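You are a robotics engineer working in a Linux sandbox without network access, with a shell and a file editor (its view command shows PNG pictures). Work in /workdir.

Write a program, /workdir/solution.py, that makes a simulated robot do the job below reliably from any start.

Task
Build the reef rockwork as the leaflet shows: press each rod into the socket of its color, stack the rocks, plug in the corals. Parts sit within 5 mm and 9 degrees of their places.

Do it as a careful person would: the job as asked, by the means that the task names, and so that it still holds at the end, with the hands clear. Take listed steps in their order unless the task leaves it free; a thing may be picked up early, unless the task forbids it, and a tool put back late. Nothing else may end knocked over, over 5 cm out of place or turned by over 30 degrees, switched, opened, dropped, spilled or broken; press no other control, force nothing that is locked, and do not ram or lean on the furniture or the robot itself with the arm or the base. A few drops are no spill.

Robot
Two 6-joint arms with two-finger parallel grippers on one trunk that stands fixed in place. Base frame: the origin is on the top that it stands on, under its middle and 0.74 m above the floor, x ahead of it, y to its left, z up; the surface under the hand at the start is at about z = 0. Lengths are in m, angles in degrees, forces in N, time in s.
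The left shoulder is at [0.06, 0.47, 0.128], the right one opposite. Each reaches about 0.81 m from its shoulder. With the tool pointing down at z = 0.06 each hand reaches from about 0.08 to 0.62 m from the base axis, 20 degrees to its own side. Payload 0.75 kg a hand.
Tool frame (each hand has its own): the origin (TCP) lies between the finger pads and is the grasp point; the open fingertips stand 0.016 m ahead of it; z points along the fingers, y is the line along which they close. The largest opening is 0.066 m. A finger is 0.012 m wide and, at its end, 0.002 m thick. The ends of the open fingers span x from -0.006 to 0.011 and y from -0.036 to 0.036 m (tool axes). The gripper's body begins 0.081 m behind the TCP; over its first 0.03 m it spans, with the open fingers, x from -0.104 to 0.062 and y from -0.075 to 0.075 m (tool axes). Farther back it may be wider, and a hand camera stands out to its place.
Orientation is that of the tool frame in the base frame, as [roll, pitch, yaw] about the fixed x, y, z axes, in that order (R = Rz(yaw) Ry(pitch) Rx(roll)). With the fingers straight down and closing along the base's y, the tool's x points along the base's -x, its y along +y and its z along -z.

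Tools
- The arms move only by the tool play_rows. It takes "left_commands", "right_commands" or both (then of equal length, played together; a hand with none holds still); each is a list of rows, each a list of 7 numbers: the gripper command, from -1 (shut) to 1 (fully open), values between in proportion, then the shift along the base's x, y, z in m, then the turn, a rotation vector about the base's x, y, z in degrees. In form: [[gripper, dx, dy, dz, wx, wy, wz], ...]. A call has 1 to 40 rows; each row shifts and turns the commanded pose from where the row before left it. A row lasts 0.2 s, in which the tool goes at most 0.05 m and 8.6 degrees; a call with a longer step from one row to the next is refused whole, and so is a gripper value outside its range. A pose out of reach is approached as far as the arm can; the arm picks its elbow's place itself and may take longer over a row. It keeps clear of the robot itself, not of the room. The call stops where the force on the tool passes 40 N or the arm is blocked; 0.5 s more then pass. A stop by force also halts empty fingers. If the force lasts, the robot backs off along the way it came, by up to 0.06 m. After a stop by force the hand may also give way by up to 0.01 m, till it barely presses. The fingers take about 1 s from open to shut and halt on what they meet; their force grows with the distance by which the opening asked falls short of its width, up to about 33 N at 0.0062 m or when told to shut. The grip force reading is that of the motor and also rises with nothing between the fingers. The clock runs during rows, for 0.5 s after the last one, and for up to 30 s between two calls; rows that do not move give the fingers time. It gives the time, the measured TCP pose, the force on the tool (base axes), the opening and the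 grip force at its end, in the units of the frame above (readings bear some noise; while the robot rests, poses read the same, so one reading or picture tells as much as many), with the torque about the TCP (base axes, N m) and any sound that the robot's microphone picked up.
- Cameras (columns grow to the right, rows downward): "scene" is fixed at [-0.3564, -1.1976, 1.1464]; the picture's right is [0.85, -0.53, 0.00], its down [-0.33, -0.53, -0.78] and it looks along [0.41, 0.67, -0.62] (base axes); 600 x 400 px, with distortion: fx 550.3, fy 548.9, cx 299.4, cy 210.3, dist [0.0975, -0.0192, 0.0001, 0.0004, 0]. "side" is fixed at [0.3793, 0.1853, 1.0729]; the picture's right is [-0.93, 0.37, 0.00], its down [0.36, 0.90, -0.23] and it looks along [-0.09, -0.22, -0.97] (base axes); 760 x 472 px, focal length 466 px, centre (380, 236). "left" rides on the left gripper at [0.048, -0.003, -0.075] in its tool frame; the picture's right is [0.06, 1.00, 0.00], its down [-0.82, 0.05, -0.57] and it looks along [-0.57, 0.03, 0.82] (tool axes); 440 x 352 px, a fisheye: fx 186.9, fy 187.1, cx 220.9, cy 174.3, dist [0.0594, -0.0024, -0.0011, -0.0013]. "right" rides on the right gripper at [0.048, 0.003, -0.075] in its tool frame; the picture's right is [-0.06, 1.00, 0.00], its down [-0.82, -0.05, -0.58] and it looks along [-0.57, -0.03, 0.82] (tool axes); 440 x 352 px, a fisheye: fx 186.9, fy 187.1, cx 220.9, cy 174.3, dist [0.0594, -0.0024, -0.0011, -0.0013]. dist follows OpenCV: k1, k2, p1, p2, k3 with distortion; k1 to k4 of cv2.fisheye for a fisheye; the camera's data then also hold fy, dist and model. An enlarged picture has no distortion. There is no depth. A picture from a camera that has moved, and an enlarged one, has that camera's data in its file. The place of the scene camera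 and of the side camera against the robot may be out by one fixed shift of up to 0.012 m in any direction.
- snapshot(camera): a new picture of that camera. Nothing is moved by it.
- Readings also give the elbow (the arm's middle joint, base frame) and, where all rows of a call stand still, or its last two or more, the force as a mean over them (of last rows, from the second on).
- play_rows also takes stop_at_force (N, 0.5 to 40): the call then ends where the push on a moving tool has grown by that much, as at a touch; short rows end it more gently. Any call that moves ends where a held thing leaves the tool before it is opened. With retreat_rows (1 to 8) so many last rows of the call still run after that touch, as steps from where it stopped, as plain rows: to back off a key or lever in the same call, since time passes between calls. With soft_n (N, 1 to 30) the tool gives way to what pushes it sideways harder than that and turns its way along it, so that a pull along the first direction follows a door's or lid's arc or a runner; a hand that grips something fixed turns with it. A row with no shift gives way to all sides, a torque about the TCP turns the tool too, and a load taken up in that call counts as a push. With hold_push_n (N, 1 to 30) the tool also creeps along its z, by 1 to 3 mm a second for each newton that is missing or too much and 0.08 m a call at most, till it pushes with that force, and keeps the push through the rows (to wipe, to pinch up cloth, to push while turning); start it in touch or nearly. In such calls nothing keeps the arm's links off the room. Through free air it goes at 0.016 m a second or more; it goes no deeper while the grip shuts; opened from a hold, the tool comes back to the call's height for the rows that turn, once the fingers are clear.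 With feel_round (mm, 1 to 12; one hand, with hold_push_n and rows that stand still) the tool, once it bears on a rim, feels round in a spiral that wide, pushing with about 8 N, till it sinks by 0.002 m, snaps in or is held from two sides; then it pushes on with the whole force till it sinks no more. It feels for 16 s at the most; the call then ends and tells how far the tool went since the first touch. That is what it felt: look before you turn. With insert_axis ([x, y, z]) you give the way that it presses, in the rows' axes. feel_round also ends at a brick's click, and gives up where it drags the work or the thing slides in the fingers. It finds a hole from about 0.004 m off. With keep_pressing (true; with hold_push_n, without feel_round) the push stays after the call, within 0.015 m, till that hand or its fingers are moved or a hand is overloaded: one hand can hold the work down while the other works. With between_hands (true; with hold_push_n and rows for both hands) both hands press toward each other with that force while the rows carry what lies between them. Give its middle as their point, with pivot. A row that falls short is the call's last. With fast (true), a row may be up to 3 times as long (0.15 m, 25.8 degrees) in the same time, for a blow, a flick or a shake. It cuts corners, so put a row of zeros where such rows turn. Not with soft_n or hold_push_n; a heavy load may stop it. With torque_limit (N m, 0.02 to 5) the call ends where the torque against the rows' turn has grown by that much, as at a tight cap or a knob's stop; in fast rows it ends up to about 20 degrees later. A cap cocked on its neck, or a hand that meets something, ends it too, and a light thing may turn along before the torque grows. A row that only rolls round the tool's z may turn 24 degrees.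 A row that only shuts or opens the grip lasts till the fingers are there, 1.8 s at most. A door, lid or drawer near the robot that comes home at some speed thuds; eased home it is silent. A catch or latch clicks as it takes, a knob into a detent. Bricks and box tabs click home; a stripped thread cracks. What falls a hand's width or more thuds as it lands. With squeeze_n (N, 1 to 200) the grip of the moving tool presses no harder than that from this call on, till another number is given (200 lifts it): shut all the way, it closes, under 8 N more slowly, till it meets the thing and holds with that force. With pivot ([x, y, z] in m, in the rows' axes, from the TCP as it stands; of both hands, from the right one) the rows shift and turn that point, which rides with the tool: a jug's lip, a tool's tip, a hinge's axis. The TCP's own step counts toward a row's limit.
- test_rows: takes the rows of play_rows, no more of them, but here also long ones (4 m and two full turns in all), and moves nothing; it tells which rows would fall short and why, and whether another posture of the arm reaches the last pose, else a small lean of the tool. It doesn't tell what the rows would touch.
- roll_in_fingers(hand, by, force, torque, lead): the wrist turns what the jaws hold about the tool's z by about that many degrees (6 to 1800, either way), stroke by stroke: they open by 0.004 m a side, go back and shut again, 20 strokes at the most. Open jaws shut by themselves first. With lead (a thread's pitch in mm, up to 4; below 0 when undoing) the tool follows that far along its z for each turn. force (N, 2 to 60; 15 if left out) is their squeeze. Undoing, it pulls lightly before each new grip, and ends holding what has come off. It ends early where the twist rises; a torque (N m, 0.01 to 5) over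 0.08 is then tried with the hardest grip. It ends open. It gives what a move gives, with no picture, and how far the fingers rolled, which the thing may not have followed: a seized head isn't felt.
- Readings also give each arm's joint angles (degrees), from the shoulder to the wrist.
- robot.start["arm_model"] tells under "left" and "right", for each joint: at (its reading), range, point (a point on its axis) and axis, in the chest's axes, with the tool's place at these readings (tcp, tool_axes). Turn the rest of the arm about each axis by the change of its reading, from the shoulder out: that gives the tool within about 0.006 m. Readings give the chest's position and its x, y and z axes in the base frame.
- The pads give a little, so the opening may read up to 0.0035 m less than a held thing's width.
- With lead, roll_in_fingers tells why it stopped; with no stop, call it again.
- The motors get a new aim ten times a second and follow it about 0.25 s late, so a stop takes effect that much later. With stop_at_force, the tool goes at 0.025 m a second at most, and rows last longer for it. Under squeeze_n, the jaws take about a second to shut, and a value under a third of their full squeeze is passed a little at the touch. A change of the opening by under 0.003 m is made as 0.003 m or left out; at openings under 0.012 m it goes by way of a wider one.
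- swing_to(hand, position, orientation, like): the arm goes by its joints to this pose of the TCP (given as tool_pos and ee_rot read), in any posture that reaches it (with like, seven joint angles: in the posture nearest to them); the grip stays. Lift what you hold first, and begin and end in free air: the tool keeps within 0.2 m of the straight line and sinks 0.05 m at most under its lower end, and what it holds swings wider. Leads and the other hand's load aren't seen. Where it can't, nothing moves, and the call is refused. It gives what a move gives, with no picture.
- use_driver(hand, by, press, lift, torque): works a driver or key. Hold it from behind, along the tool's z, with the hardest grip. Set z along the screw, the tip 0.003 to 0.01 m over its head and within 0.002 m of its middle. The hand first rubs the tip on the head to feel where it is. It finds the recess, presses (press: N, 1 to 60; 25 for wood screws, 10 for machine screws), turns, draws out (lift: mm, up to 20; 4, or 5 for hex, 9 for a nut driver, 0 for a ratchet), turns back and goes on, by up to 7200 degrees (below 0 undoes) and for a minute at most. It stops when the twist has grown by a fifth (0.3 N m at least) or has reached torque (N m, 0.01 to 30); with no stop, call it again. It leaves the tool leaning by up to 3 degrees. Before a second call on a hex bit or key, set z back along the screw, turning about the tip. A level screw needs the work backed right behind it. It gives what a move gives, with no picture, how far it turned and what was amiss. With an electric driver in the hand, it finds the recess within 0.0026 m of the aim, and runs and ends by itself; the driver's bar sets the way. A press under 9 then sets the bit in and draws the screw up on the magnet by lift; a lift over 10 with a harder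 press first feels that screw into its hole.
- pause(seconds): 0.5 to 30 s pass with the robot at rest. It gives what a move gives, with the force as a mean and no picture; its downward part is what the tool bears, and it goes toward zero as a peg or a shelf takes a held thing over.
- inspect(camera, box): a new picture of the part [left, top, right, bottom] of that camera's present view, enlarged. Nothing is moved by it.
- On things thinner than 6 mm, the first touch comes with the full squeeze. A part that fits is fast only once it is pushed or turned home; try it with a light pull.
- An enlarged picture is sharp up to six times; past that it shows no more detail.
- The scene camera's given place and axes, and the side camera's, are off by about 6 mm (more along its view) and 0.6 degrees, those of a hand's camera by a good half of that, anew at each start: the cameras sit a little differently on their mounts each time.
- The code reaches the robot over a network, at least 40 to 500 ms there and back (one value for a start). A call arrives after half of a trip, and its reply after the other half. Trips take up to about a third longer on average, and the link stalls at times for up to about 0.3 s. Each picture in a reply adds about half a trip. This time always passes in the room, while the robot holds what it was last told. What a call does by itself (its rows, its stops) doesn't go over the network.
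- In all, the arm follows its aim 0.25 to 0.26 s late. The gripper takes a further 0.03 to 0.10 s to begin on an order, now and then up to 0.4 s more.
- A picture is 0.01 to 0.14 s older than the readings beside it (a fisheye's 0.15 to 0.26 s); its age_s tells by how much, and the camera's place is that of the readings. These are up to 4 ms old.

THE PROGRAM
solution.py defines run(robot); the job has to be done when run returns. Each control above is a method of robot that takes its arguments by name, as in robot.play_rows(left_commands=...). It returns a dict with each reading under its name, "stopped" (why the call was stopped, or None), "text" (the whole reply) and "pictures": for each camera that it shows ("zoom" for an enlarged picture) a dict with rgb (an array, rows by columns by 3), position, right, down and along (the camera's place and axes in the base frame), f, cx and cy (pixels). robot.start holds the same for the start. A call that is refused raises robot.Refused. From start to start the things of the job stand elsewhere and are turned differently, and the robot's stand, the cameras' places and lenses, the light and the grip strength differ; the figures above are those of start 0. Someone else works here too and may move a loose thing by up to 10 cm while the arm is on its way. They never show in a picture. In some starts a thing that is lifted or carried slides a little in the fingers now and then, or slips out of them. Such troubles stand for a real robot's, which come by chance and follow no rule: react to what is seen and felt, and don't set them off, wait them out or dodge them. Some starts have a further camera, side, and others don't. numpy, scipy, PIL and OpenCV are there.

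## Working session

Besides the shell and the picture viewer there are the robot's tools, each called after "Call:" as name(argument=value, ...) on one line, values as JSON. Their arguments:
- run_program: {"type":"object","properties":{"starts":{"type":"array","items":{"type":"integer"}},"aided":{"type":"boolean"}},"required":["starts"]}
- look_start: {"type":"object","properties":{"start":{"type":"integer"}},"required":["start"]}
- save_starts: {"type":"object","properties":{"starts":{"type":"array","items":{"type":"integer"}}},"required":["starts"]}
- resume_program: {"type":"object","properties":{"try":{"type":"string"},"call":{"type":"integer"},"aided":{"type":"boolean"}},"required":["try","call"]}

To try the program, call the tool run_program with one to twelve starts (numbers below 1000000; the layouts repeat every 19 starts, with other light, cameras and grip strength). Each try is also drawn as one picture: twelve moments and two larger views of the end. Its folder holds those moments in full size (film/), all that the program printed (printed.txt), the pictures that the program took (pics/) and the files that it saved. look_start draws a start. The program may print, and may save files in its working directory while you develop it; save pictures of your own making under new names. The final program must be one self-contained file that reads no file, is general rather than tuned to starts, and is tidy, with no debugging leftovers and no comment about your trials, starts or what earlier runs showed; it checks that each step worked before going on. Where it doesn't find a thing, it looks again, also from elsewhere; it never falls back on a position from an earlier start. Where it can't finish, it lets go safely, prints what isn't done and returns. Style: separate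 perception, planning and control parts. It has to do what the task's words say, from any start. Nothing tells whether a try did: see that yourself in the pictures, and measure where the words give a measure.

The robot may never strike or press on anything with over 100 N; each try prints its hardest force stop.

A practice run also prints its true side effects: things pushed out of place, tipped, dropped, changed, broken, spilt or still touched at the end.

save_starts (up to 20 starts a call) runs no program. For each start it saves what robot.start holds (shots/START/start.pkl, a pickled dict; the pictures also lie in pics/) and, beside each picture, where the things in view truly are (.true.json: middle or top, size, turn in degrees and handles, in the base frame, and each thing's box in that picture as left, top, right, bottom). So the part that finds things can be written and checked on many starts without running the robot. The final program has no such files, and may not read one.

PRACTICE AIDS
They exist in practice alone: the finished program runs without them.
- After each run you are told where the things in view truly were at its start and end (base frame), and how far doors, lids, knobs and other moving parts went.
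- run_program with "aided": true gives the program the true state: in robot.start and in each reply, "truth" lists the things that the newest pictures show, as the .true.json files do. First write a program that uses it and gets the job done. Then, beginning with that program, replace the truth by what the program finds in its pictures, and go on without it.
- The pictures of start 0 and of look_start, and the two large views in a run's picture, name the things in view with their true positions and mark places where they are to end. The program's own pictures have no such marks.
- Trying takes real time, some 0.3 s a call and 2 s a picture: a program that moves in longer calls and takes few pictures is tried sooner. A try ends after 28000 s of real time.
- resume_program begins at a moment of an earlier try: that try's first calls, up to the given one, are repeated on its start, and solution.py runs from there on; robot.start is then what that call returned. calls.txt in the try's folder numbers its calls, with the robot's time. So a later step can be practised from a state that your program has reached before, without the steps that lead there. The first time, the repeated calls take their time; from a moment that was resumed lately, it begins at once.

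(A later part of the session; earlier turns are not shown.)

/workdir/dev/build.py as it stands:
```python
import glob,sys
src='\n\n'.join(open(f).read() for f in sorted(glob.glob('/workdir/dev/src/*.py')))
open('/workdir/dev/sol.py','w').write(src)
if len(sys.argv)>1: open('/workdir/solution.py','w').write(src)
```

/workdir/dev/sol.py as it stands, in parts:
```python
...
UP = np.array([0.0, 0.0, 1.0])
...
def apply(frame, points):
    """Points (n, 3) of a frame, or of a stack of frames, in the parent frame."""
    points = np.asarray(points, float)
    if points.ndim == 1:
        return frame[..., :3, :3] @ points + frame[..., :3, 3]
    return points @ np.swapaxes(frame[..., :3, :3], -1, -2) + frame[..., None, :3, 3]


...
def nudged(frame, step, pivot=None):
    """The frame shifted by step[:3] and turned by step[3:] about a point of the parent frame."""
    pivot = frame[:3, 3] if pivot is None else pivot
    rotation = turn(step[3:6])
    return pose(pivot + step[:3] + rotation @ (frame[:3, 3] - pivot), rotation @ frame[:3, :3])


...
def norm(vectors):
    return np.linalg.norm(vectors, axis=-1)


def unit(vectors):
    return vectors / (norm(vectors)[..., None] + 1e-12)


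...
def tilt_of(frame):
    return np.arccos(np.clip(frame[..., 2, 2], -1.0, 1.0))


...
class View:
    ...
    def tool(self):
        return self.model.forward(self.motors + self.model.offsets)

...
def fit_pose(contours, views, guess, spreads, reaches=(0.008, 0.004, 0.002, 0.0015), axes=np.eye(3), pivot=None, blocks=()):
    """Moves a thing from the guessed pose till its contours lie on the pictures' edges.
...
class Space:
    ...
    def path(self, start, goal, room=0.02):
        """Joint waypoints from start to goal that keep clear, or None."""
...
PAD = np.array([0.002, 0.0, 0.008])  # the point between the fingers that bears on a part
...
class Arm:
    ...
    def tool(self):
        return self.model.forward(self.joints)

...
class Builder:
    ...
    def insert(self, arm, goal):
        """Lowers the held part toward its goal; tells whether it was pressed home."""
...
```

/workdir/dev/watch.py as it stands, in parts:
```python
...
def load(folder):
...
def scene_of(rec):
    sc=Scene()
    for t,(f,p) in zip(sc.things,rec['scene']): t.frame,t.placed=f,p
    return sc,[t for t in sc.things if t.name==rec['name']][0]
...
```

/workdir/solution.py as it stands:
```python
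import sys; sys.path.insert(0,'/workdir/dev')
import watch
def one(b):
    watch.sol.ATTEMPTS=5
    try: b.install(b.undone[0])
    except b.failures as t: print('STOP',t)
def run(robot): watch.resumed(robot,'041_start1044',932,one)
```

```bash
cd /workdir && sed -n 210,240p runs/037_start1026/trace.txt | cut -c1-600; echo ------; cat runs/044_start1044/trace.txt | cut -c1-700 | head -80
```

```text
 590  920 == green brain coral real 1090
 591  920  accepts True
 591  920  carry right pitch 68 roll 0  0s
 596  933  track green brain coral a0.95 s1.00 n202 d [0.1 0.7 0. ] err [ 3.6 -0.5  0.1] tilt 102/102 [150, 151]
 596  933  track plate a0.77 s0.49 n516 d [0.1 0.8 0. ] err [ 3.8 -0.1  0. ] tilt 0/0 yaw 0 [150, 151]
 596  933  track holder a0.85 s0.76 n174 d [ 2.   0.8 -0.9]  [150, 151]
 597  933  accepts True
 597  933  carry right pitch 68 roll 0  0s
 600  938  close a1.00 s1.00 n103 d [ 0.1 -0.3  0.6] err [ 3.6 -0.7  1.3] tilt 100/102 152
 604  945  settle [-0.5  1.5 -0.6]
 608  950  held a1.00 s0.68 n71 gap 24.0 d [1.2 0.4 0.9] [-0.5 -0.9  1.3] err [ 3.7 -0.4  1.8] tilt 100/99 153
 612  960  plate a0.92 s0.17 n249 err [ 3.4 -1.3  0. ] tilt 0/0 yaw 0 [154, 155]
 612  960  built grey rock a0.92 s0.84 n231 d [-0.   0.1 -0.2] err [ 4.9  0.1 -0.1] tilt 0/0 yaw 0 [154, 155]
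 615  963  held a0.92 s0.70 n73 gap 24.0 d [1.4 0.4 0.7] [-0.3 -0.8  1. ] err [ 4.5 -2.6 -0. ] tilt 1/2 157
 619  970  settle [ 1.1 -0.5  0.8]
 634  987  down [ 1.1 -0.5 19.8] 0:1(0.1 -0.6 17.0) 0:1(-0.1 -0.8 13.8) 0:2(0.0 -0.4 10.1) 0:4(-0.3 0.1 9.6) 5:8(0.8 0.1 8.9) 10:10(0.8 -0.7 2.4) 5:10(0.8 0.2 1.3) 5:7(1.0 0.2 1.3) 10:14(0.9 0.3 0.3) 10:14(0.8 0.4 0.2) 15:20(0.6 0.4 -0.4) 20:24(0.4 0.4 -1.4) 20:23(0.4 0.4 -1.5) 25:26(0.4 -0.1 -4.7) 0:1(0.5 0.0 -4.7)
 635  987  held a0.61 s0.68 n71 gap 24.0 d [1.  1.7 0.9] [-0.  -0.4 -0. ] err [ 2.8 -2.5 -4.8] tilt 1/0 158
 641  997  plugged green brain coral a0.97 s0.81 n143 d [-0.5  0.4 -0.2] err [ 4.4 -0.5 -0.7] tilt 0/0 [159, 160]
 641  997  check True 0.7 -0.2 0.1 TRUE [-0.3  1.9  0.5] t0
 641  997 == green brain coral real 1198
 641  997  carry right pitch 20 roll 0  1s
 643 1002  close a0.99 s1.00 n81 d [-0.2 -0.1  0.2] err [ 4.1 -0.6 -0.5] tilt 0/0 161
 645 1006  settle [0.2 0.8 0.5]
 660 1024  down [-0.5  0.3 -0. ] 0:3(-0.5 0.2 -0.1) 5:4(-1.1 -0.5 -0.1) 10:13(-0.7 0.0 -0.3) 15:15(-0.6 -0.2 -0.4) 20:19(-0.6 -0.4 -0.4) 25:24(-0.7 -0.7 -1.5) 25:27(-0.5 -0.8 -2.3) 27:28(-0.5 -0.7 -2.4) 0:-1(-1.0 -1.1 -2.3)
 666 1034  plugged green brain coral a0.94 s0.84 n149 d [-1.   0.2  0.2] err [ 3.8 -1.  -0.3] tilt 0/0 [162, 163]
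 666 1034  check True 1.0 0.2 0.3 TRUE [-0.3  1.9  0.5] t0
 670 1040  built teal staghorn coral a0.76 s1.00 n164 d [ 1.   0.3 -0.4] err [ 3.3 -0.6 -0.5] tilt 0/0 [164, 165]
 670 1040  built orange polyp coral a0.62 s0.98 n160 d [ 0.4  0.7 -0.1] err [ 3.3 -0.3 -0.4] tilt 0/0 [164, 165]
 670 1040  built green brain coral a0.71 s0.80 n140 d [0.1 0.4 0.2] err [ 3.9 -0.5 -0.1] tilt 0/0 [164, 165]
 671 1045 PRINT The rockwork is built.
 671 1045 END orange rod [-0.5 -0.7  0. ] t0
------
 932    0 == green brain coral real 1218
 966 1689 locate green brain coral a0.90 s1.00 n393 err [-0.   2.4  0.2] tilt 107/103 5s 
 966 1689  plugged green brain coral None [0, 1, 2, 3, 4, 5, 6, 7, 8, 9, 10, 11, 12, 13, 14, 15]
 966 1689  carry left pitch 100 roll 0  1s
 971 1709  track green brain coral a0.91 s1.00 n193 d [ 0.6  0.3 -2.5] err [-0.1  2.7 -0.8] tilt 103/103 [16, 17]
 971 1709  track plate a0.50 s0.15 n186 d [-8.3  1.1  0. ] err [-7.5  2.7  0. ] tilt 0/0 yaw 1 [16, 17]
 971 1709  carry left pitch 100 roll 0  1s
 974 1715  close a0.94 s1.00 n98 d [0.4 0.1 0.3] err [ 0.3  2.9 -0.2] tilt 103/103 18
 978 1722  settle [0.9 1.3 0.5]
 982 1727  SLID
 982 1727  held a1.00 s0.48 n46 gap 24.2 d [ 1.7 -0.4 -2.1] [-0.1 -0.6 -0.9] err [0.9 3.8 2.1] tilt 102/101 19
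 986 1734  plate a0.93 s0.20 n294 err [0.9 1.6 0. ] tilt 0/0 yaw 1 [20, 21]
 986 1734  built grey rock a0.93 s0.88 n242 d [0. 0. 0.] err [ 0.4  1.3 -0.2] tilt 0/0 yaw 1 [20, 21]
 989 1738  held a0.59 s0.47 n46 gap 24.2 d [ 0.4  0.1 -0.1] [0.  0.3 0.1] err [ 3.9  3.2 -2.3] tilt 1/1 23
 991 1743  settle [-0.7 -0.1  0.9]
1001 1753  down [-0.7 -0.1 19.9] 0:2(-0.7 0.3 17.4) 0:2(-1.0 0.6 15.2) 0:1(-0.8 0.8 13.5) 0:3(-0.5 0.3 10.7) 0:5(-0.0 -0.3 10.6) 5:11(-0.1 -0.4 10.5) 10:14(0.2 -0.6 10.4) 15:15(3.2 0.4 8.0) 15:16(9.6 1.6 1.8) 0:-1(9.7 2.0 1.9)
1003 1755  SLID
1003 1755  held a0.88 s0.54 n58 gap 24.2 d [-15.3   0.  -16.2] [-0.  34.1 -0.1] err [8.1 3.2 4.8] tilt 33/39 24
1005 1757  built grey rock a0.83 s0.69 n76 d [-0.  -0.1  0.3] err [0.4 1.2 0. ] tilt 0/0 yaw 2 [25]
1005 1757  built grey rock a0.54 s0.76 n84 d [1.1 1.4 0. ] err [1.6 2.7 8.8] tilt 0/0 yaw 2 [25]
1006 1757  held a0.80 s0.56 n59 gap 24.2 d [ 0.1 -0.  -0.1] [ 0.  -0.2  0. ] err [8.3 3.5 4.9] tilt 33/38 26
1011 1766  down [  0.    0.  118.9] 0:1(-0.3 0.4 114.7) 0:2(0.1 0.2 111.0) 0:3(-0.0 0.3 109.5) 0:5(0.1 0.3 109.5) 0:-1(0.1 0.3 109.5)
1012 1768 ** moved green brain coral [0.157, -0.058, 0.123] -90.0 39 -> [0.324, -0.034, 0.014] 120.0 95
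1013 1770 PRINT green brain coral: its place is out of reach with this grip
1016 1774 == green brain coral real 1372
1016 1774  carry right pitch 30 roll 0  1s
1022 1795  track green brain coral a0.13 s0.99 n191 d [-0.8 -1.7  2.4] err [-154.8  -18.1  114.5] tilt 35/103 [27, 28]
1022 1795 locate green brain coral None  0s [27, 28]
1022 1795 PRINT green brain coral: it is not where it was
1025 1801 == green brain coral real 1393
1059 1850 locate green brain coral a0.90 s0.94 n378 err [0.4 3.6 1. ] tilt 102/103 5s 
1059 1850  plugged green brain coral None [29, 30, 31, 32, 33, 34, 35, 36, 37, 38, 39, 40, 41, 42, 43, 44]
1059 1850  carry right pitch 100 roll 0  1s
1063 1866  track green brain coral a0.91 s1.00 n192 d [ 1.3  0.9 -1.7] err [ 1.7  4.4 -0.8] tilt 102/103 [45, 46]
1063 1866  track plate a0.65 s0.57 n685 d [ 0.6 -0.  -0. ] err [1.4 1.6 0. ] tilt 0/0 yaw 0 [45, 46]
1063 1866 locate plate None  1s [45, 46]
1063 1866  track holder a0.98 s0.18 n41 d [-1.4 -0.6  0. ]  [45, 46]
1063 1866  carry right pitch 100 roll 0  1s
1066 1873  close a0.97 s1.00 n99 d [ 0.9 -0.9  0.7] err [ 2.6  4.  -0.2] tilt 102/103 47
1069 1878  settle [-0.2  0.5 -0.2]
1073 1884  held a1.00 s0.49 n48 gap 24.2 d [ 0.1  0.2 -0.9] [-0.  -0.2  0.1] err [3.  3.6 1.2] tilt 102/101 48
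1077 1890  plate a0.87 s0.20 n283 err [0.3 1.4 0. ] tilt 0/0 yaw 1 [49, 50]
1077 1890  built grey rock a0.86 s0.91 n251 d [0.3 0.  0.9] err [1.1 1.1 0.7] tilt 0/0 yaw 2 [49, 50]
1080 1894  held a0.81 s0.48 n47 gap 24.2 d [ 0.7  0.1 -0.6] [-0.  -0.3 -0.1] err [ 3.   2.1 -1.1] tilt 1/1 52
1082 1898  settle [ 0.3 -0.8  0.1]
1092 1909  down [ 0.3 -0.8 19.1] 0:1(0.8 -0.0 15.2) 0:2(0.7 -0.4 12.1) 0:2(0.6 -0.4 9.6) 0:6(0.8 -0.4 9.6) 5:10(0.5 -0.3 8.1) 5:11(0.6 -0.2 8.1) 10:14(0.9 -0.3 7.4) 15:22(0.8 -0.3 7.4) 20:28(0.8 -0.3 7.4) 0:-1(1.0 -0.2 7.4)
1093 1909  SLID
1093 1909  held a0.81 s0.58 n62 gap 24.2 d [-15.4  -0.1  -6.6] [ 0.  32.8  0.1] err [0.8 3.8 9.6] tilt 33/0 53
1095 1911  built grey rock a0.49 s0.62 n68 d [0.  0.1 0. ] err [ 1.1  1.3 -5.3] tilt 0/0 yaw 2 [54]
1095 1911  built grey rock a0.78 s0.74 n81 d [ 0.2  0.2 -1.3] err [1.3 1.3 2.3] tilt 0/0 yaw 2 [54]
1102 1923  plugged green brain coral a0.92 s0.87 n151 d [ -0.1  -0.2 -14. ] err [ 2.   2.  -0.3] tilt 0/1 [55, 56]
1102 1923  plate a0.83 s0.34 n477 err [0.7 1.3 0. ] tilt 0/0 yaw 1 [55, 56]
1102 1923  check False 0.3 8.2 0.3 TRUE [ 1.2 -0.4  8.5] t1
1102 1923 == green brain coral real 1539
1102 1923  carry left pitch 20 roll 0  1s
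1105 1938  close a1.00 s1.00 n81 d [-0.8  0.5  0.5] err [1.2 2.5 0.2] tilt 0/1 57
1108 1943  settle [-0.   1.   1.1]
1126 1965  down [-0.1  0.4  8.7] 0:4(0.2 0.1 8.8) 5:10(0.3 0.0 8.6) 10:12(0.0 1.4 7.0) 10:10(0.1 1.1 6.2) 15:17(-0.1 1.7 1.1) 10:16(0.0 1.4 1.1) 15:21(-0.1 0.9 1.2) 20:23(-0.1 0.7 1.0) 25:26(-0.1 0.7 0.9) 27:30(-0.1 0.7 0.8) 0:1(0.0 0.8 1.1)
1132 1974  plugged green brain coral a0.96 s0.84 n141 d [-0.2  0.1 -0.7] err [ 1.3  2.3 -0. ] tilt 0/0 [58, 59]
1132 1974  check True 0.3 0.5 0.3 TRUE [ 1.2 -0.4  0.5] t0
1132 1974 END orange rod [-0.1  0.   0. ] t0
1132 1974 END yellow rod [ 0.  -0.2  0. ] t0
1132 1974 END green rod [0.1 0.5 0. ] t0
1132 1974 END white rock [-0. -2.  0.] t0 y0
1132 1974 END beige rock [ 1.1 -1.2  0. ] t0 y0
1132 1974 END purple rock [-0.9  0.4 -0. ] t0 y0
1132 1974 END long arch rock [ 0.9 -0.   0. ] t0 y0
1132 1974 END pink rock [0.8 2.1 0. ] t0 y-2
1132 1974 END grey rock [ 1.1  0.6 -0. ] t0 y-2
1132 1974 END teal staghorn coral [0.8 1.1 0.5] t0
1132 1974 END orange polyp coral [ 2.  -0.1  0. ] t2
1132 1974 END green brain coral [ 1.2 -0.4  0.5] t0
```

```bash
cd /workdir && for d in runs/03[2678]_* runs/028_* runs/027_* runs/041_*; do awk -v d=$d '/== /{p=$0} /carry/ && p~/coral/ {c=$0} /down/ && p~/coral/ { split(c,a," "); if (a[6]>50 || a[6]<-40) print d, substr(p,11,25), a[4],a[6], a[9], $(NF-5),$(NF-4),$(NF-3)}' $d/trace.txt; done 2>/dev/null | head -50; cat dev/lay.txt | head -20
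```

```text
runs/036_start1015 == teal staghorn coral re left 68 0s 23:31(-1.3 -1.9 -1.5)
runs/036_start1016 == teal staghorn coral re right 68 0s 25:30(0.0 0.9 -0.3)
runs/036_start1016 == orange polyp coral rea right 85 1s 22:30(1.5 -0.4 1.9)
runs/036_start1017 == teal staghorn coral re right 60 1s 25:30(-1.5 0.6 -2.0)
runs/036_start1017 == orange polyp coral rea right 128 STOP 0:11(-0.3 0.6 2.2)
runs/036_start1017 == orange polyp coral rea right 68 1s 26:32(0.3 0.5 -2.9)
runs/037_start1026 == green brain coral real right 68 0s 25:26(0.4 -0.1 -4.7)
runs/038_start1042 == teal staghorn coral re right 52 1s 25:32(-0.4 -0.7 -0.1)
runs/028_start1028 == orange polyp coral rea right 115 STOP 0:7(0.3 1.5 3.0)
runs/028_start1028 == orange polyp coral rea right 68 1s 24:30(-0.0 0.6 -2.5)
runs/027_start1013 == green brain coral real right -100 STOP 0:1(-1.5 -2.1 -1.4)
runs/027_start1013 == green brain coral real right -100 STOP 0:10(0.7 1.4 3.5)
runs/027_start1013 == green brain coral real left 68 1s 5:3(-1.3 1.5 -4.4)
runs/027_start1013 == green brain coral real left 68 1s 18:24(2.5 -1.1 13.8)
runs/027_start1013 == green brain coral real left 68 1s 14:23(1.2 -0.9 13.9)
runs/027_start1013 == green brain coral real left 68 1s 23:28(0.1 -0.7 -0.9)
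runs/041_start1044 == green brain coral real left 100 1s 23:29(10.8 1.7 1.2)
runs/041_start1044 == green brain coral real left -128 STOP 0:15(0.6 0.0 8.8)
runs/041_start1049 == orange polyp coral rea right 60 0s 22:29(0.9 0.2 0.1)
== 0 ['scene', 'right', 'left', 'side'] [0.3369, 0.1044, 0.2125] [0.3784, -0.2518, 0.214] [0.06, 0.47, 0.0] [0.06, -0.47, 0.0] [-0.0, -0.0001, 0.128]
   beige rock [0.15, -0.32, 0.021] [0.076, 0.056, 0.042] -23.0 0 
   frag holder [0.311, -0.286, 0.014] [0.17, 0.06, 0.028] -93.0 0 
   green brain coral [0.241, -0.299, 0.013] [0.026, 0.026, 0.043] -75.0 102 
   green rod [0.272, 0.391, 0.051] [0.01, 0.01, 0.082] -95.0 0 
   grey rock [0.416, 0.276, 0.018] [0.06, 0.049, 0.036] 1.0 0 
   leaflet [0.582, 0.063, 0.133] [0.42, 0.193, 0.265] -88.0 0 
   long arch rock [0.427, 0.103, 0.015] [0.168, 0.05, 0.03] -96.0 0 
   orange polyp coral [0.407, -0.14, 0.019] [0.026, 0.026, 0.038] -71.0 0 
   orange rod [0.267, 0.337, 0.06] [0.01, 0.01, 0.1] -95.0 0 
   pink rock [0.074, 0.281, 0.016] [0.067, 0.048, 0.032] 34.0 0 
   purple rock [0.444, -0.369, 0.025] [0.075, 0.053, 0.05] -147.0 0 
   rock base plate [0.242, -0.013, 0.009] [0.31, 0.12, 0.018] 70.0 0 
   rod holder [0.267, 0.337, 0.014] [0.17, 0.06, 0.028] -95.0 0 
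   teal staghorn coral [0.428, -0.235, 0.028] [0.026, 0.026, 0.055] 28.0 0 
   white rock [0.56, -0.303, 0.021] [0.089, 0.058, 0.042] 79.0 0 
   yellow rod [0.262, 0.282, 0.044] [0.01, 0.01, 0.068] -95.0 0 
== 1 ['scene', 'right', 'left', 'side'] [0.3338, 0.253, 0.2707] [0.3392, -0.0914, 0.2124] [0.06, 0.47, 0.0] [0.06, -0.47, 0.0] [-0.0002, -0.0001, 0.128]
   beige rock [0.164, -0.341, 0.021] [0.076, 0.056, 0.042] 66.0 0 
   frag holder [0.33, -0.24, 0.014] [0.17, 0.06, 0.028] -90.0 0 
```

```bash
cd /workdir && for d in runs/03[2-9]_* runs/04*; do [ -f $d/trace.txt ] && awk -v d=${d#runs/} '/== /{p=$4" "$5} /^ *[0-9]+ +[0-9]+  (close|built)/ {for(i=1;i<=NF;i++) if($i=="err"){ e=$(i+1)" "$(i+2)" "$(i+3)" "$(i+4)}} /SLID/{s=1;next} s&&/held/{ $1="";$2="";$3=""; print substr(d,1,3) substr(d,10), p, $0, "| ref", e; s=0}' $d/trace.txt; done | sed 's/  */ /g' | cut -c1-190 | head -90
```

```text
0321008 orange polyp a1.00 s0.47 n41 gap 24.8 d [-1.5 -0.1 3.7] [ 0. 0.6 -0. ] err [-2.7 1.8 -3.4] tilt 1/0 136 | ref [-1.5 0.3 -0.4] tilt
0321012 green brain a1.00 s0.46 n40 gap 24.5 d [ 0.5 1.3 -1.2] [-2.8 1.2 1.1] err [-3. -0.3 1.6] tilt 3/4 146 | ref [-2.6 0.5 0.3] tilt
0341007 pink rock a0.97 s0.55 n60 gap 45.8 d [-1. 0.8 0.1] [ 3. 6.1 -1.6] err [ 4.6 -2.9 0.5] tilt 176/180 yaw 1 3 | ref [ 3.5 -1.3 -0.4]
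0361015 orange rod a1.00 s0.52 n64 gap 8.6 d [ 2.1 -0.4 -1.2] [ 0.2 0.2 -0. ] err [-1.6 -1.7 0.5] tilt 1/1 42 | ref [-1.8 -1.9 0.7] tilt
0361015 purple rock a0.96 s0.80 n110 gap 51.0 d [ 2.9 -0.8 0.8] [1.3 9.3 0.5] err [-1.3 -2. 0.6] tilt 7/8 yaw -1 123 | ref [-1.4 -1.7 0.7] tilt
0361015 teal staghorn a0.84 s0.58 n69 gap 24.6 d [ 1.6 -1.9 -3.9] [ 3.9 1.6 -3.2] err [ 0.6 -3.7 1.1] tilt 5/6 229 | ref [-1.5 -2.1 -1. ]
0361015 orange polyp a0.87 s0.49 n47 gap 24.5 d [ 1.7 -1.4 -4.3] [ 3.3 0.5 -1.9] err [ 1.3 -2.7 1.7] tilt 4/5 257 | ref [-1.7 -2.3 -1.3] tilt
0361015 orange polyp a0.83 s0.41 n35 gap 24.3 d [-9.5 0.7 3.1] [ -0.4 -21.7 0.2] err [-2.5 -2.1 3. ] tilt 22/2 262 | ref [-0.9 -2.6 1.9] tilt
0361015 green brain a1.00 s0.46 n40 gap 23.8 d [1.1 0.1 2.1] [ 0.3 0.8 -0.1] err [-1.2 -4. 1.6] tilt 0/0 271 | ref [-0.8 -4.6 2.8] tilt
0361016 yellow rod a0.97 s0.31 n29 gap 8.5 d [ 0.9 -0. -0.1] [ 0.1 -0. -0.1] err [ 4.5 -0.4 -0.3] tilt 0/1 68 | ref [ 6.6 -0.1 1.
0361016 beige rock a0.98 s0.69 n95 gap 51.7 d [-4.1 0.4 -0.4] [-1. -8.5 -0. ] err [ 6.7 0.3 -0.9] tilt 12/13 yaw -1 116 | ref [ 5.8 0.6 -0.6]
0361017 white rock a0.70 s0.70 n77 gap 43.3 d [ 2.4 3.5 -7.2] [-3.4 0.7 1.8] err [ 1.9 -7.4 -0.2] tilt 79/84 yaw 4 104 | ref [ 4.3 -9.7 -2.6]
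0361017 white rock a0.93 s0.70 n96 gap 53.4 d [ 0.6 -3.8 -1.1] [ 6.9 1.5 -0.8] err [ 4.1 -8.1 0.3] tilt 9/11 yaw -0 107 | ref [ 2.2 -7.9 -0.9]
0361017 grey rock a0.91 s0.53 n58 gap 35.4 d [-7.1 -1.9 -3.8] [-0.2 22.2 1.2] err [ 1.5 -4.1 0.2] tilt 8/18 yaw 0 316 | ref [ 9.8 -7.4 -0.4]
0361017 grey rock a0.77 s0.61 n84 gap 44.8 d [ 6.7 -0.7 -3.6] [ 4.9 19. -0.8] err [-0.2 -6.4 1.5] tilt 17/17 yaw -0 318 | ref [ 1.4 -8. -2.3]
0361017 grey rock a0.86 s0.78 n108 gap 43.0 d [3. 0.3 0.4] [-1.7 -1.5 7.1] err [ 4.2 -5.6 -0.5] tilt 3/3 yaw 1 337 | ref [ 3.3 -6.3 0.4]
0361017 orange polyp a0.84 s0.43 n38 gap 23.9 d [ 2.2 -0.3 1.7] [ 0.1 -7.2 0.2] err [ 1.8 -6.3 -0.1] tilt 89/91 394 | ref [ 1.9 -5.3 -0.
0361017 green brain a0.93 s0.45 n40 gap 24.1 d [ 0.4 0.5 -0.6] [-2. 0.4 0.7] err [ 3.1 -6.4 1.7] tilt 2/3 409 | ref [ 2.2 -5.3 0.8]
0371014 purple rock a0.88 s0.76 n105 gap 51.1 d [ 2.3 -3.3 6.3] [ 7.4 -3.4 -4.2] err [-1.4 2.1 0.3] tilt 9/11 yaw 2 95 | ref [-1.9 1.7 0. ]
0371018 white rock a0.60 s0.53 n58 gap 54.8 d [ 3.9 -2.9 -10. ] [-0.1 16.7 -1.5] err [-5.4 2.6 4.5] tilt 19/1 yaw 0 66 | ref [-4.6 4.8 -1.5] tilt
0371018 white rock a0.78 s0.72 n99 gap 54.8 d [-2.7 2.8 8. ] [ 1. -15.6 1.8] err [-4.9 4.3 0.6] tilt 15/17 yaw -0 70 | ref [-6.2 2.4 -0. ]
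0371018 green brain a1.00 s0.48 n42 gap 24.4 d [ 1. -0.1 2.9] [-0.3 2.7 0. ] err [-4. 1. 1.6] tilt 2/2 150 | ref [-4.7 1.3 0.2] tilt
0371019 green brain a1.00 s0.47 n40 gap 24.4 d [ 1.4 -1.3 -1.9] [ 1.4 -0.3 -0.5] err [-5.9 1.4 2.1] tilt 1/2 153 | ref [-5.3 0.9 -0.2] tilt
0371020 orange polyp a1.00 s0.45 n40 gap 23.9 d [-1. -1. 2.8] [ 0.5 0.9 -0.2] err [ 2.8 3.1 -3.2] tilt 1/0 143 | ref [ 2. 0.9 -0.3]
0371020 green brain a1.00 s0.43 n38 gap 24.1 d [ 0.6 -1.6 -1.4] [ 2.2 0.7 -0.8] err [ 1.4 -1.3 0.2] tilt 2/3 149 | ref [ 1.4 -0.3 -1.
0371025 green brain a0.98 s0.56 n49 gap 24.1 d [4.4 0.4 1.4] [-1.1 1. 0.4] err [1.7 0.7 0.4] tilt 0/1 154 | ref [1.4 1.2 0.1] tilt
0371026 green rod a0.96 s0.47 n48 gap 8.4 d [0.2 0.6 5.5] [ 0.1 -0.9 -0.2] err [ 5.5 -0.9 -5.5] tilt 1/0 60 | ref [ 3.6 -0.4 -0.3]
0381032 orange polyp a1.00 s0.45 n40 gap 24.0 d [-0.6 0.2 3.2] [-1.6 0.7 0.6] err [-2.2 -3.1 -3.9] tilt 2/2 144 | ref [-4.2 -1.6 -0.8] tilt
0381032 green brain a1.00 s0.42 n39 gap 22.7 d [-2.1 -0.7 1.1] [ 0. -4.6 0. ] err [-4.9 0.3 3.7] tilt 5/1 154 | ref [-5.3 0.3 5. ]
0381033 green rod a1.00 s0.32 n30 gap 8.5 d [ 1.3 0.3 -0.3] [ 0. -0.3 -0. ] err [-3.4 2.9 0.1] tilt 2/1 63 | ref [-3.3 1.9 -0.3] tilt
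0381036 orange polyp a1.00 s0.45 n39 gap 24.2 d [-1.1 -0.4 2. ] [-0.1 0.7 0. ] err [-0.3 -6.4 -1.9] tilt 1/0 140 | ref [-1.7 -6.4 -0.5] tilt
0381036 green brain a1.00 s0.46 n40 gap 21.6 d [-1.8 -0.5 4. ] [ 0.9 -0.9 -0.3] err [ 2.5 -7.1 3.2] tilt 1/2 150 | ref [ 1.3 -7.6 5.1]
0381041 orange polyp a0.98 s0.47 n42 gap 24.5 d [-1.9 1.5 3.6] [-1.9 -0.6 0.7] err [ 5.6 -1.9 -4.6] tilt 2/3 141 | ref [ 4.2 -0.2 -1.
0381041 orange polyp a0.88 s0.43 n33 gap 24.0 d [-8.5 -0.4 -1.8] [ 0.2 -21.9 -0. ] err [ 5.7 -3.1 -1.6] tilt 22/6 146 | ref [ 4.1 -0.5 0.2]
0381042 orange polyp a0.98 s0.49 n43 gap 23.9 d [-1.1 0.1 2.3] [ 0.7 -0. -0.2] err [ 3.7 -0.5 -3.4] tilt 1/1 153 | ref [ 2.8 1.3 -1.7]
0381042 orange polyp a0.89 s0.44 n37 gap 23.9 d [-4.1 -0.2 0.3] [-0. -8.2 -0. ] err [ 3.3 -2.5 -3.4] tilt 9/0 158 | ref [ 2.6 0.5 -0.2]
0391031 orange rod a1.00 s0.58 n76 gap 8.6 d [ 6.7 0.3 -1.9] [ 0.2 5.8 -0.2] err [-2.1 -0.4 -1.1] tilt 2/0 49 | ref [-0.7 -0.1 -0.4] tilt
0391031 orange rod a1.00 s0.58 n73 gap 8.6 d [-2.6 -0. 2.9] [-0. -3.7 0.1] err [-1.4 0.5 0.2] tilt 4/4 67 | ref [-0.7 -0.1 -0.4] tilt
0391031 beige rock a0.92 s0.64 n89 gap 49.0 d [-3.6 -0.4 -8.7] [-0.9 -7. -7.2] err [ 0.4 1.7 -0.3] tilt 7/7 yaw -2 145 | ref [-2. 0.4 0.1] tilt
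0391038 orange rod a1.00 s0.58 n78 gap 8.6 d [10.1 -0.6 -4.3] [ 0.4 7.4 -0.2] err [-5.7 2.4 -0. ] tilt 2/2 46 | ref [-6.3 2.1 0.5] tilt
0401037 beige rock a0.88 s0.74 n102 gap 52.7 d [ 2.3 -2.1 -1.8] [4. 4.3 7. ] err [-2.4 1.9 0.2] tilt 38/38 yaw 2 134 | ref [-2. 2.8 -0.2] tilt
0411044 green rod a1.00 s0.47 n51 gap 8.6 d [ 0.2 -0.2 1.7] [-0.1 1.9 0.1] err [ 1.4 0.5 -2.5] tilt 3/1 120 | ref [ 0.1 2.6 -0.7]
0411044 grey rock a0.76 s0.49 n54 gap 49.1 d [ 5.6 -0.7 -7. ] [ 0.4 21.1 0. ] err [ 3.3 -1.3 -0.5] tilt 22/3 yaw 3 217 | ref [ 0.8 1.4 -0.1]
0411044 grey rock a0.57 s0.51 n56 gap 49.1 d [-6.8 0.9 5.6] [ 0.9 -20.4 -0.5] err [ 2.4 2.6 -0.9] tilt 24/24 yaw 1 218 | ref [ 0.8 1.4 -0.1]
0411044 green brain a1.00 s0.48 n48 gap 24.2 d [ 2.5 -0.6 -1.3] [-0.1 -2.7 -1. ] err [0.7 4.6 2.6] tilt 100/99 272 | ref [ 0.2 3. -0.
0411044 green brain a0.96 s0.81 n73 gap 19.9 d [ 0.2 -0. 11.9] [ -0.8 -33.8 1. ] err [-2.8 3. 0.5] tilt 67/71 457 | ref [-14.5 -65.3 -86.3] tilt
0411044 green brain a0.97 s0.34 n35 gap 21.5 d [ 22.4 1. -15.4] [ 0.9 -58.2 -0.1] err [-7.9 11.5 7.1] tilt 169/115 554 | ref [-2. 1.8 0.3] tilt
0411046 beige rock a0.94 s0.57 n63 gap 54.5 d [1.1 1.1 2.7] [ 5.4 -2.2 0.1] err [ 3.5 -1.5 -1.9] tilt 36/38 yaw 6 142 | ref [-1.8 -1.4 -0.3] tilt
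0411049 green rod a1.00 s0.46 n40 gap 8.6 d [ 7. -0.2 1.7] [0.1 3.9 0.1] err [ 2.9 0.7 -5.6] tilt 83/90 99 | ref [ 2.1 6.2 -2.
0411049 green rod a1.00 s0.45 n38 gap 8.4 d [ 4. -0.1 -2.3] [-0. -0.5 -0.1] err [ 2.1 0.8 -0.1] tilt 88/90 139 | ref [ 4.8 -2.3 1.
0411049 purple rock a0.73 s0.67 n93 gap 49.4 d [-9.6 0.5 4.8] [ 4.9 -5.9 7.6] err [ 4.5 0.7 -0.6] tilt 6/8 yaw 9 192 | ref [ 3.3 0.9 -0.
0421055 white rock a0.68 s0.66 n73 gap 49.9 d [0.7 0.7 6.8] [-0.7 12.2 -0.4] err [ 3. -6.8 1.3] tilt 166/160 yaw 1 7 | ref [ 2.6 -6.2 -0.4]
0421055 white rock a0.69 s0.68 n94 gap 51.5 d [ 0.8 0.1 -1.7] [-3. 6.2 1.3] err [ 4.4 -8.7 -1.2] tilt 6/6 yaw -1 11 | ref [ 6. -6.9 -1.6]
0441044 green brain a1.00 s0.48 n46 gap 24.2 d [ 1.7 -0.4 -2.1] [-0.1 -0.6 -0.9] err [0.9 3.8 2.1] tilt 102/101 19 | ref [ 0.3 2.9 -0.2]
0441044 green brain a0.88 s0.54 n58 gap 24.2 d [-15.3 0. -16.2] [-0. 34.1 -0.1] err [8.1 3.2 4.8] tilt 33/39 24 | ref [ 0.4 1.3 -0.2]
0441044 green brain a0.81 s0.58 n62 gap 24.2 d [-15.4 -0.1 -6.6] [ 0. 32.8 0.1] err [0.8 3.8 9.6] tilt 33/0 53 | ref [1.1 1.1 0.7] tilt
```

```bash
cd /workdir && cat dev/src/35_contour.py; cat /tmp/hr2.py
```

```text
# =============================================================================
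# Perception: fitting a thing's contours to pictures
# =============================================================================

@dataclass
class Contour:
    """Points in space at which a camera should see an edge, with the directions out of the thing."""
    points: np.ndarray
    normals: np.ndarray
    inside: object        # maps tones along the normals to how much they look like the inside
    spread: float         # how exactly the model describes the edge
    reach: float = 1.0    # the farthest that the edge is sought

    def past(self, blocks, eye):
        """The part of it that the blocks do not hide."""
        free = np.ones(len(self.points), bool)
        for block in blocks:
            free &= ~block.hides(self.points + 0.001 * self.normals, eye)
        return Contour(self.points[free], self.normals[free], self.inside, self.spread, self.reach)


def coloured(*colours):
    return lambda tones: likeness(tones, *colours)


def dark(tones):
    brightness = np.exp(tones[..., 2])
    surround = np.percentile(brightness[:, -8:], 60)
    return np.clip(1.25 - 1.25 * brightness / surround, 0.0, 1.0)


def flattened(cloud, eye):
    """The points as seen from the eye, and their mean distance."""
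    ahead = unit(unit(cloud - eye).mean(axis=0))
    across = unit(np.cross(ahead, np.eye(3)[np.argmin(np.abs(ahead))]))
    local = (cloud - eye) @ np.c_[across, np.cross(ahead, across), ahead]
    return local[:, :2] / np.maximum(local[:, 2:], 1e-3), local[:, 2].mean()


def hull_contour(cloud, eye, spacing=0.002):
    """Points and normals along the outline of a convex body, given as a cloud of points."""
    flat, distance = flattened(cloud, eye)
    order = cv2.convexHull(flat.astype(np.float32) * 1000, returnPoints=False)[:, 0]
    order = np.r_[order, order[0]]
    run = np.r_[0.0, np.cumsum(norm(np.diff(flat[order], axis=0)))] * distance
    stations = np.linspace(0.0, run[-1], int(run[-1] / spacing) + 4, endpoint=False)
    return loop_contour(np.column_stack([np.interp(stations, run, cloud[order, k]) for k in range(3)]), eye)


def covered(points, cloud, eye):
    """Which points appear within the outline of a convex body."""
    flat = flattened(np.vstack([points, cloud]), eye)[0].astype(np.float32) * 1000
    hull = cv2.convexHull(flat[len(points):])
    return np.array([cv2.pointPolygonTest(hull, point.tolist(), False) > 0 for point in flat[:len(points)]])


def outermost(cloud, eye, count):
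    """Numbers of the points of a densely sampled, star-shaped body that lie on its outline."""
    flat = flattened(cloud, eye)[0]
    flat -= flat.mean(axis=0)
    flat = flat @ np.linalg.cholesky(np.linalg.inv(flat.T @ flat))
    sectors = np.floor((heading_of(flat) / (2 * np.pi) % 1.0) * count)
    order = np.lexsort((norm(flat), sectors))
    return order[np.r_[np.diff(sectors[order]) > 0, True]]


def loop_contour(points, eye):
    """The points of a closed outline with their normals."""
    rays = unit(points - eye)
    normals = unit(np.cross(gaussian_filter1d(rays, 1.2, axis=0, order=1, mode="wrap"), rays))
    return points, normals * np.sign(((points - points.mean(axis=0)) * normals).sum())


def rim_contour(frame, centre, radius, eye, count=28):
    """Points and normals along a circle that lies level in the frame."""
    spokes = circle(1.0, count=count) @ frame[:3, :3].T
    points = apply(frame, centre) + radius * spokes
    normals = unit(np.cross(np.cross(frame[:3, 2], spokes), points - eye))
    return points, normals * np.sign((normals * spokes).sum())


def find_edges(view, contour, reach):
    """How far along its normal each point's edge lies, how clear it is, and which points are in view."""
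    steps = np.linspace(-1.5, 1.5, 49) * reach
    pixels = view.project(contour.points[:, None] + contour.normals[:, None] * steps[:, None])
    shown = view.shows(pixels)
    tones = view.sample(view.tones, pixels)
    means = uniform_filter1d(np.dstack([np.where(shown, contour.inside(tones), 0.0), tones]), 7, axis=1)
    places = np.arange(8, 41)
    inner, outer = means[:, places - 5], means[:, places + 5]
    # An edge is where the thing's colour ends or, before a background of a like colour, where the tone jumps.
    jump = np.clip(norm((inner - outer)[..., 1:] / (0.07, 0.07, 0.25)) - 0.6, 0.0, 1.0)
    drop = inner[..., 0] - outer[..., 0] * (1 - 0.6 * jump * (shown[:, places - 8] & shown[:, places + 8]))
    drop *= shown[:, places - 3] & shown[:, places + 3]
    rough = np.argmax(drop * (1 - 0.3 * (steps[places] / reach) ** 2), axis=1)
    rows = np.arange(len(rough))
    change = norm(gaussian_filter1d(view.sample(view.rgb, pixels), 2.0, axis=1, order=1))
    near = np.exp(-0.5 * ((np.arange(49) - places[rough][:, None]) / 6.0) ** 2)
    peak = np.clip(np.argmax(change * near * shown, axis=1), 3, 45)
    for _ in range(3):
        peak = np.clip(peak + np.argmax(change[rows[:, None], peak[:, None] + (-1, 0, 1)], axis=1) - 1, 1, 47)
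    before, top, after = (change[rows, peak + k] for k in (-1, 0, 1))
    part = np.clip(0.5 * (before - after) / np.minimum(before - 2 * top + after, -1e-6), -1.0, 1.0)
    return steps[peak] + part * (steps[1] - steps[0]), np.clip(drop[rows, rough], 0, 1), shown[:, 20:29].all(axis=1)


@dataclass
class Fit:
    frame: np.ndarray
    agreement: float  # share of the visible contour that lies on an edge
    seen: float       # share of the contour that is in view
    count: int        # of its points in view
    misfit: float     # mean distance of the contour from the edges


def fit_pose(contours, views, guess, spreads, reaches=(0.008, 0.004, 0.002, 0.0015), axes=np.eye(3), pivot=None, blocks=()):
    """Moves a thing from the guessed pose till its contours lie on the pictures' edges.

    contours(frame, eye) lists them. The spreads say how far the pose may differ from the guess,
    along and about the axes through the pivot. The blocks may hide some of the thing.
    """
    pivot = guess[:3, 3] if pivot is None else pivot
    basis = np.kron(np.eye(2), axes) * spreads
    state = np.zeros(6)
    for reach in np.repeat(reaches, 2):
        step = basis @ state
        frame, rows = nudged(guess, step, pivot), []
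        for view in views:
            sought = max(reach, 2.2 * view.grain(frame[:3, 3]))
            for contour in contours(frame, view.eye):
                if len(contour.points) == 0:
                    continue
                offsets, clarity, shown = find_edges(view, contour, min(sought, contour.reach))
                for block in (*blocks, *view.screens):
                    shown &= ~block.hides(contour.points + 0.001 * contour.normals, view.eye)
                slopes = np.c_[contour.normals, np.cross(contour.points - pivot - step[:3], contour.normals)]
                spread = np.full(len(offsets), max(contour.spread, sought / 5))
                rows.append(np.c_[slopes @ basis, offsets, spread, clarity * shown, shown])
        rows = np.vstack(rows)
        slopes, (offsets, spread, clarity, shown) = rows[:, :6], rows[:, 6:].T
        trust, change = np.clip(2.5 * clarity - 0.3, 0.0, 1.0), np.zeros(6)
        for width in (6.0, 3.0, 2.0, 2.0):
            # Neighbouring points err alike, so each counts for less than a measurement of its own.
            weights = 0.3 * trust / spread ** 2 / (1 + ((offsets - slopes @ change) / (width * spread)) ** 2) ** 2
            change = np.linalg.solve(np.eye(6) + slopes.T * weights @ slopes, slopes.T * weights @ offsets - state)
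        state = state + change
    misses = np.where(trust > 0.3, np.abs(offsets - slopes @ change), np.inf)
    count = max(shown.sum(), 1.0)
    return Fit(nudged(guess, basis @ state, pivot), (shown * (misses < 2.5 * spread)).sum() / count,
               shown.mean(), int(shown.sum()), (shown * np.minimum(misses, 0.0015)).sum() / count)
import sys,glob; sys.path.insert(0,'/workdir/dev')
from watch import *
import collections
R=collections.defaultdict(list)
for f in sys.argv[1:]:
    L=load(f)
    for r in L['fits']:
        if not r['fit']: continue
        kind=r['name'].split()[-1]
        if r['kind']=='held' and kind!='rod' or r['kind']=='close' or r['kind'] in('built','track') and kind=='rod' and len(r['views'])==2:
            sc,p=scene_of(r); V=L['V'][r['views']]; v=V[0]; t=r['truth'].get(p.name)
            if t is None: continue
            new=fit_held(p,v,r['guess'])[0] if r['kind']=='held' else fit_close(p,v,sc,r['guess']) if r['kind']=='close' else fit_built(p,V,sc,r['guess']) if r['kind']=='built' else fit_thing(p,V,sc,r['guess'])
            m=lambda x:apply(x.frame,UP*p.height/2)
            R[r['kind'],kind].append((norm(m(new)-m(r['fit']))*1e3,new.agreement-r['fit'].agreement,norm(m(new)-t['centre'])*1e3-norm(m(r['fit'])-t['centre'])*1e3,f,r['n'],r['views']))
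np.set_printoptions(precision=2)
for k,v in R.items():
    a=np.array([x[:3] for x in v]); print(k,len(v),'shift',np.percentile(a[:,0],[50,95,100]),'dagree',np.percentile(a[:,1],[0,5,50]),'derr',a[:,2].mean().round(2),np.percentile(a[:,2],[0,100]),max(v,key=lambda x:x[2])[3:])
```

```bash
cd /workdir && cp -r dev/src dev/src_044 && cat > /tmp/held_eval.py <<'E'
import sys,glob; sys.path.insert(0,'/workdir/dev')
from watch import *
import collections
def fh(part, view, held, blocks, thr):
    def attempt(step, spreads, reaches):
        return fit_pose(part.contours, [view], view.tool @ nudged(held, step, PAD), spreads, reaches,
                        axes=view.tool[:3, :3], pivot=apply(view.tool, PAD), blocks=blocks)
    firm = attempt(np.zeros(6), (0.0012, 0.0015, 0.0012, 0.02, 0.02, 0.02), (0.004, 0.002, 0.0015))
    pitches = (0.0,) if firm.agreement > 0.7 else (0.0, -0.25, 0.25, -0.5, 0.5)
    slides = (0.0, -0.016, -0.008, 0.008) if isinstance(part, Rod) and firm.agreement < 0.9 else (0.0,)
    steps = [np.r_[0, 0, 0, 0, pitch, 0] for pitch in pitches] + [np.r_[slide * held[:3, 2], 0, 0, 0] for slide in slides[1:]]
    loose = min((attempt(step, (0.006, 0.002, 0.006, 0.04, 0.2, 0.04), (0.01, 0.005, 0.002, 0.0015)) for step in steps),
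                key=lambda fit: fit.misfit)
    a,b=apply(firm.frame,part.cloud),apply(loose.frame,part.cloud)
    across=norm(np.cross(b-a,unit(a-view.eye))).max()
    slid = loose.misfit < 0.8 * firm.misfit - 0.00003
    return firm,loose,slid,across
for f in sys.argv[1:]:
    L=load(f); ref=None
    for r in L['fits']:
        if not r['fit']: continue
        sc,p=scene_of(r); t=r['truth'].get(p.name)
        if t is None: continue
        m=lambda x:(apply(x.frame,UP*p.height/2)-t['centre'])*1e3
        if r['kind'] in('close','built'): ref=m(r['fit'])
        if r['kind']=='held' and isinstance(p,Coral):
            v=L['V'][r['views'][0]]
            out=[]
            for blocks in ((),sc.blocks([p])):
                firm,loose,slid,across=fh(p,v,r['guess'],blocks,0)
                out.append((firm,loose,slid,across))
            if out[0][2] or out[1][2]:
                print(f[:3]+f[9:],p.name[:6],r['n'],'true tilt',t['tilt'],*[f"| {int(s)} ac {ac*1e3:.1f} firm a{fi.agreement:.2f} {norm(m(fi)-ref):.1f} t{np.degrees(tilt_of(fi.frame)):.0f} loose a{lo.agreement:.2f} {norm(m(lo)-ref):.1f} t{np.degrees(tilt_of(lo.frame)):.0f}" for fi,lo,s,ac in out])
E
python3 dev/build.py >/dev/null; python3 /tmp/held_eval.py $(cd runs; ls -d 032_* 036_* 037_* 038_* 041_* 044_*) 2>&1 | cut -c1-200
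```

```text
0321008 orange 495 true tilt 0 | 1 ac 1.3 firm a0.93 0.5 t1 loose a1.00 3.2 t1 | 1 ac 1.3 firm a0.93 0.5 t1 loose a1.00 3.2 t1
0321012 green  561 true tilt 4 | 1 ac 1.2 firm a1.00 0.7 t2 loose a1.00 1.5 t3 | 1 ac 1.2 firm a1.00 0.7 t2 loose a1.00 1.5 t3
0361015 teal s 815 true tilt 6 | 1 ac 3.1 firm a0.75 2.2 t2 loose a0.85 3.5 t5 | 1 ac 3.1 firm a0.75 2.2 t2 loose a0.85 3.5 t5
0361015 orange 924 true tilt 5 | 1 ac 1.9 firm a0.92 0.7 t2 loose a0.87 4.3 t4 | 1 ac 1.9 firm a0.92 0.7 t2 loose a0.87 4.3 t4
0361015 orange 949 true tilt 2 | 1 ac 8.4 firm a0.41 2.8 t0 loose a0.83 2.2 t22 | 0 ac 3.9 firm a0.75 2.8 t0 loose a1.00 3.8 t9
0361015 green  995 true tilt 0 | 1 ac 0.5 firm a1.00 0.4 t0 loose a1.00 1.4 t1 | 1 ac 0.5 firm a1.00 0.4 t0 loose a1.00 1.4 t1
0361017 orange 1311 true tilt 91 | 1 ac 3.9 firm a0.78 1.5 t97 loose a0.87 1.1 t89 | 1 ac 3.9 firm a0.78 1.5 t97 loose a0.87 1.1 t89
0361017 green  1389 true tilt 3 | 1 ac 0.7 firm a0.90 1.2 t1 loose a0.95 1.9 t3 | 1 ac 0.7 firm a0.90 1.2 t1 loose a0.95 1.9 t3
0371018 green  550 true tilt 2 | 1 ac 0.9 firm a1.00 3.8 t0 loose a1.00 1.8 t2 | 1 ac 0.9 firm a1.00 3.8 t0 loose a1.00 1.8 t2
0371019 green  567 true tilt 2 | 1 ac 0.7 firm a0.97 1.0 t1 loose a1.00 2.4 t1 | 1 ac 0.7 firm a0.97 1.0 t1 loose a1.00 2.4 t1
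0371020 green  555 true tilt 3 | 1 ac 0.8 firm a0.97 0.9 t1 loose a1.00 1.7 t2 | 1 ac 0.8 firm a0.97 0.9 t1 loose a1.00 1.7 t2
0371025 green  554 true tilt 1 | 1 ac 5.8 firm a0.37 5.4 t2 loose a0.98 0.8 t0 | 1 ac 5.8 firm a0.37 5.4 t2 loose a0.98 0.8 t0
0371026 green  635 true tilt 0 | 0 ac 15.2 firm a0.56 5.3 t1 loose a0.71 11.8 t23 | 1 ac 1.2 firm a1.00 2.8 t1 loose a1.00 2.5 t1
0381032 orange 526 true tilt 2 | 1 ac 1.3 firm a0.97 0.8 t1 loose a1.00 4.0 t2 | 1 ac 1.3 firm a0.97 0.8 t1 loose a1.00 4.0 t2
0381032 green  571 true tilt 1 | 1 ac 2.0 firm a1.00 0.4 t0 loose a1.00 1.6 t4 | 1 ac 2.0 firm a1.00 0.4 t0 loose a1.00 1.6 t4
0381036 green  552 true tilt 2 | 1 ac 1.3 firm a0.97 2.1 t0 loose a1.00 2.2 t1 | 1 ac 1.3 firm a0.97 2.1 t0 loose a1.00 2.2 t1
0381041 orange 517 true tilt 3 | 1 ac 1.3 firm a0.97 0.8 t1 loose a1.00 4.3 t2 | 1 ac 1.3 firm a0.97 0.8 t1 loose a1.00 4.3 t2
0381041 orange 545 true tilt 6 | 1 ac 2.9 firm a0.63 5.8 t1 loose a0.80 6.0 t8 | 0 ac 0.6 firm a1.00 5.5 t1 loose a1.00 5.3 t1
0381042 orange 577 true tilt 1 | 1 ac 0.7 firm a0.95 0.8 t1 loose a1.00 2.6 t1 | 1 ac 0.7 firm a0.95 0.8 t1 loose a1.00 2.6 t1
0381042 orange 602 true tilt 0 | 1 ac 2.9 firm a0.68 4.6 t1 loose a0.90 4.5 t9 | 0 ac 0.8 firm a1.00 4.5 t1 loose a1.00 4.0 t0
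0411044 green  979 true tilt 99 | 1 ac 1.1 firm a0.98 1.8 t101 loose a1.00 3.2 t100 | 1 ac 1.1 firm a0.98 1.8 t101 loose a1.00 3.2 t100
0411044 green  1118 true tilt 18 | 1 ac 10.5 firm a0.70 112.3 t1 loose a0.98 105.2 t18 | 1 ac 10.5 firm a0.70 112.3 t1 loose a0.98 105.2 t18
0411044 green  1418 true tilt 71 | 1 ac 12.6 firm a0.51 109.5 t99 loose a0.96 111.0 t67 | 1 ac 12.6 firm a0.51 109.5 t99 loose a0.96 111.0 t67
0411044 green  1674 true tilt 115 | 1 ac 17.8 firm a0.23 7.2 t133 loose a0.94 13.4 t168 | 1 ac 17.8 firm a0.23 7.2 t133 loose a0.94 13.4 t168
0441044 green  982 true tilt 101 | 1 ac 0.7 firm a1.00 1.0 t102 loose a1.00 2.7 t102 | 1 ac 0.7 firm a1.00 1.0 t102 loose a1.00 2.7 t102
0441044 green  1003 true tilt 39 | 1 ac 18.7 firm a0.52 3.4 t1 loose a0.88 9.4 t28 | 1 ac 6.5 firm a1.00 3.8 t1 loose a1.00 6.5 t2
0441044 green  1080 true tilt 1 | 0 ac 3.9 firm a0.74 2.6 t0 loose a0.67 10.3 t5 | 1 ac 1.5 firm a1.00 2.5 t0 loose a1.00 4.1 t3
0441044 green  1093 true tilt 0 | 1 ac 19.0 firm a0.39 3.4 t0 loose a0.78 9.7 t36 | 0 ac 0.3 firm a1.00 2.6 t0 loose a1.00 2.5 t1
```

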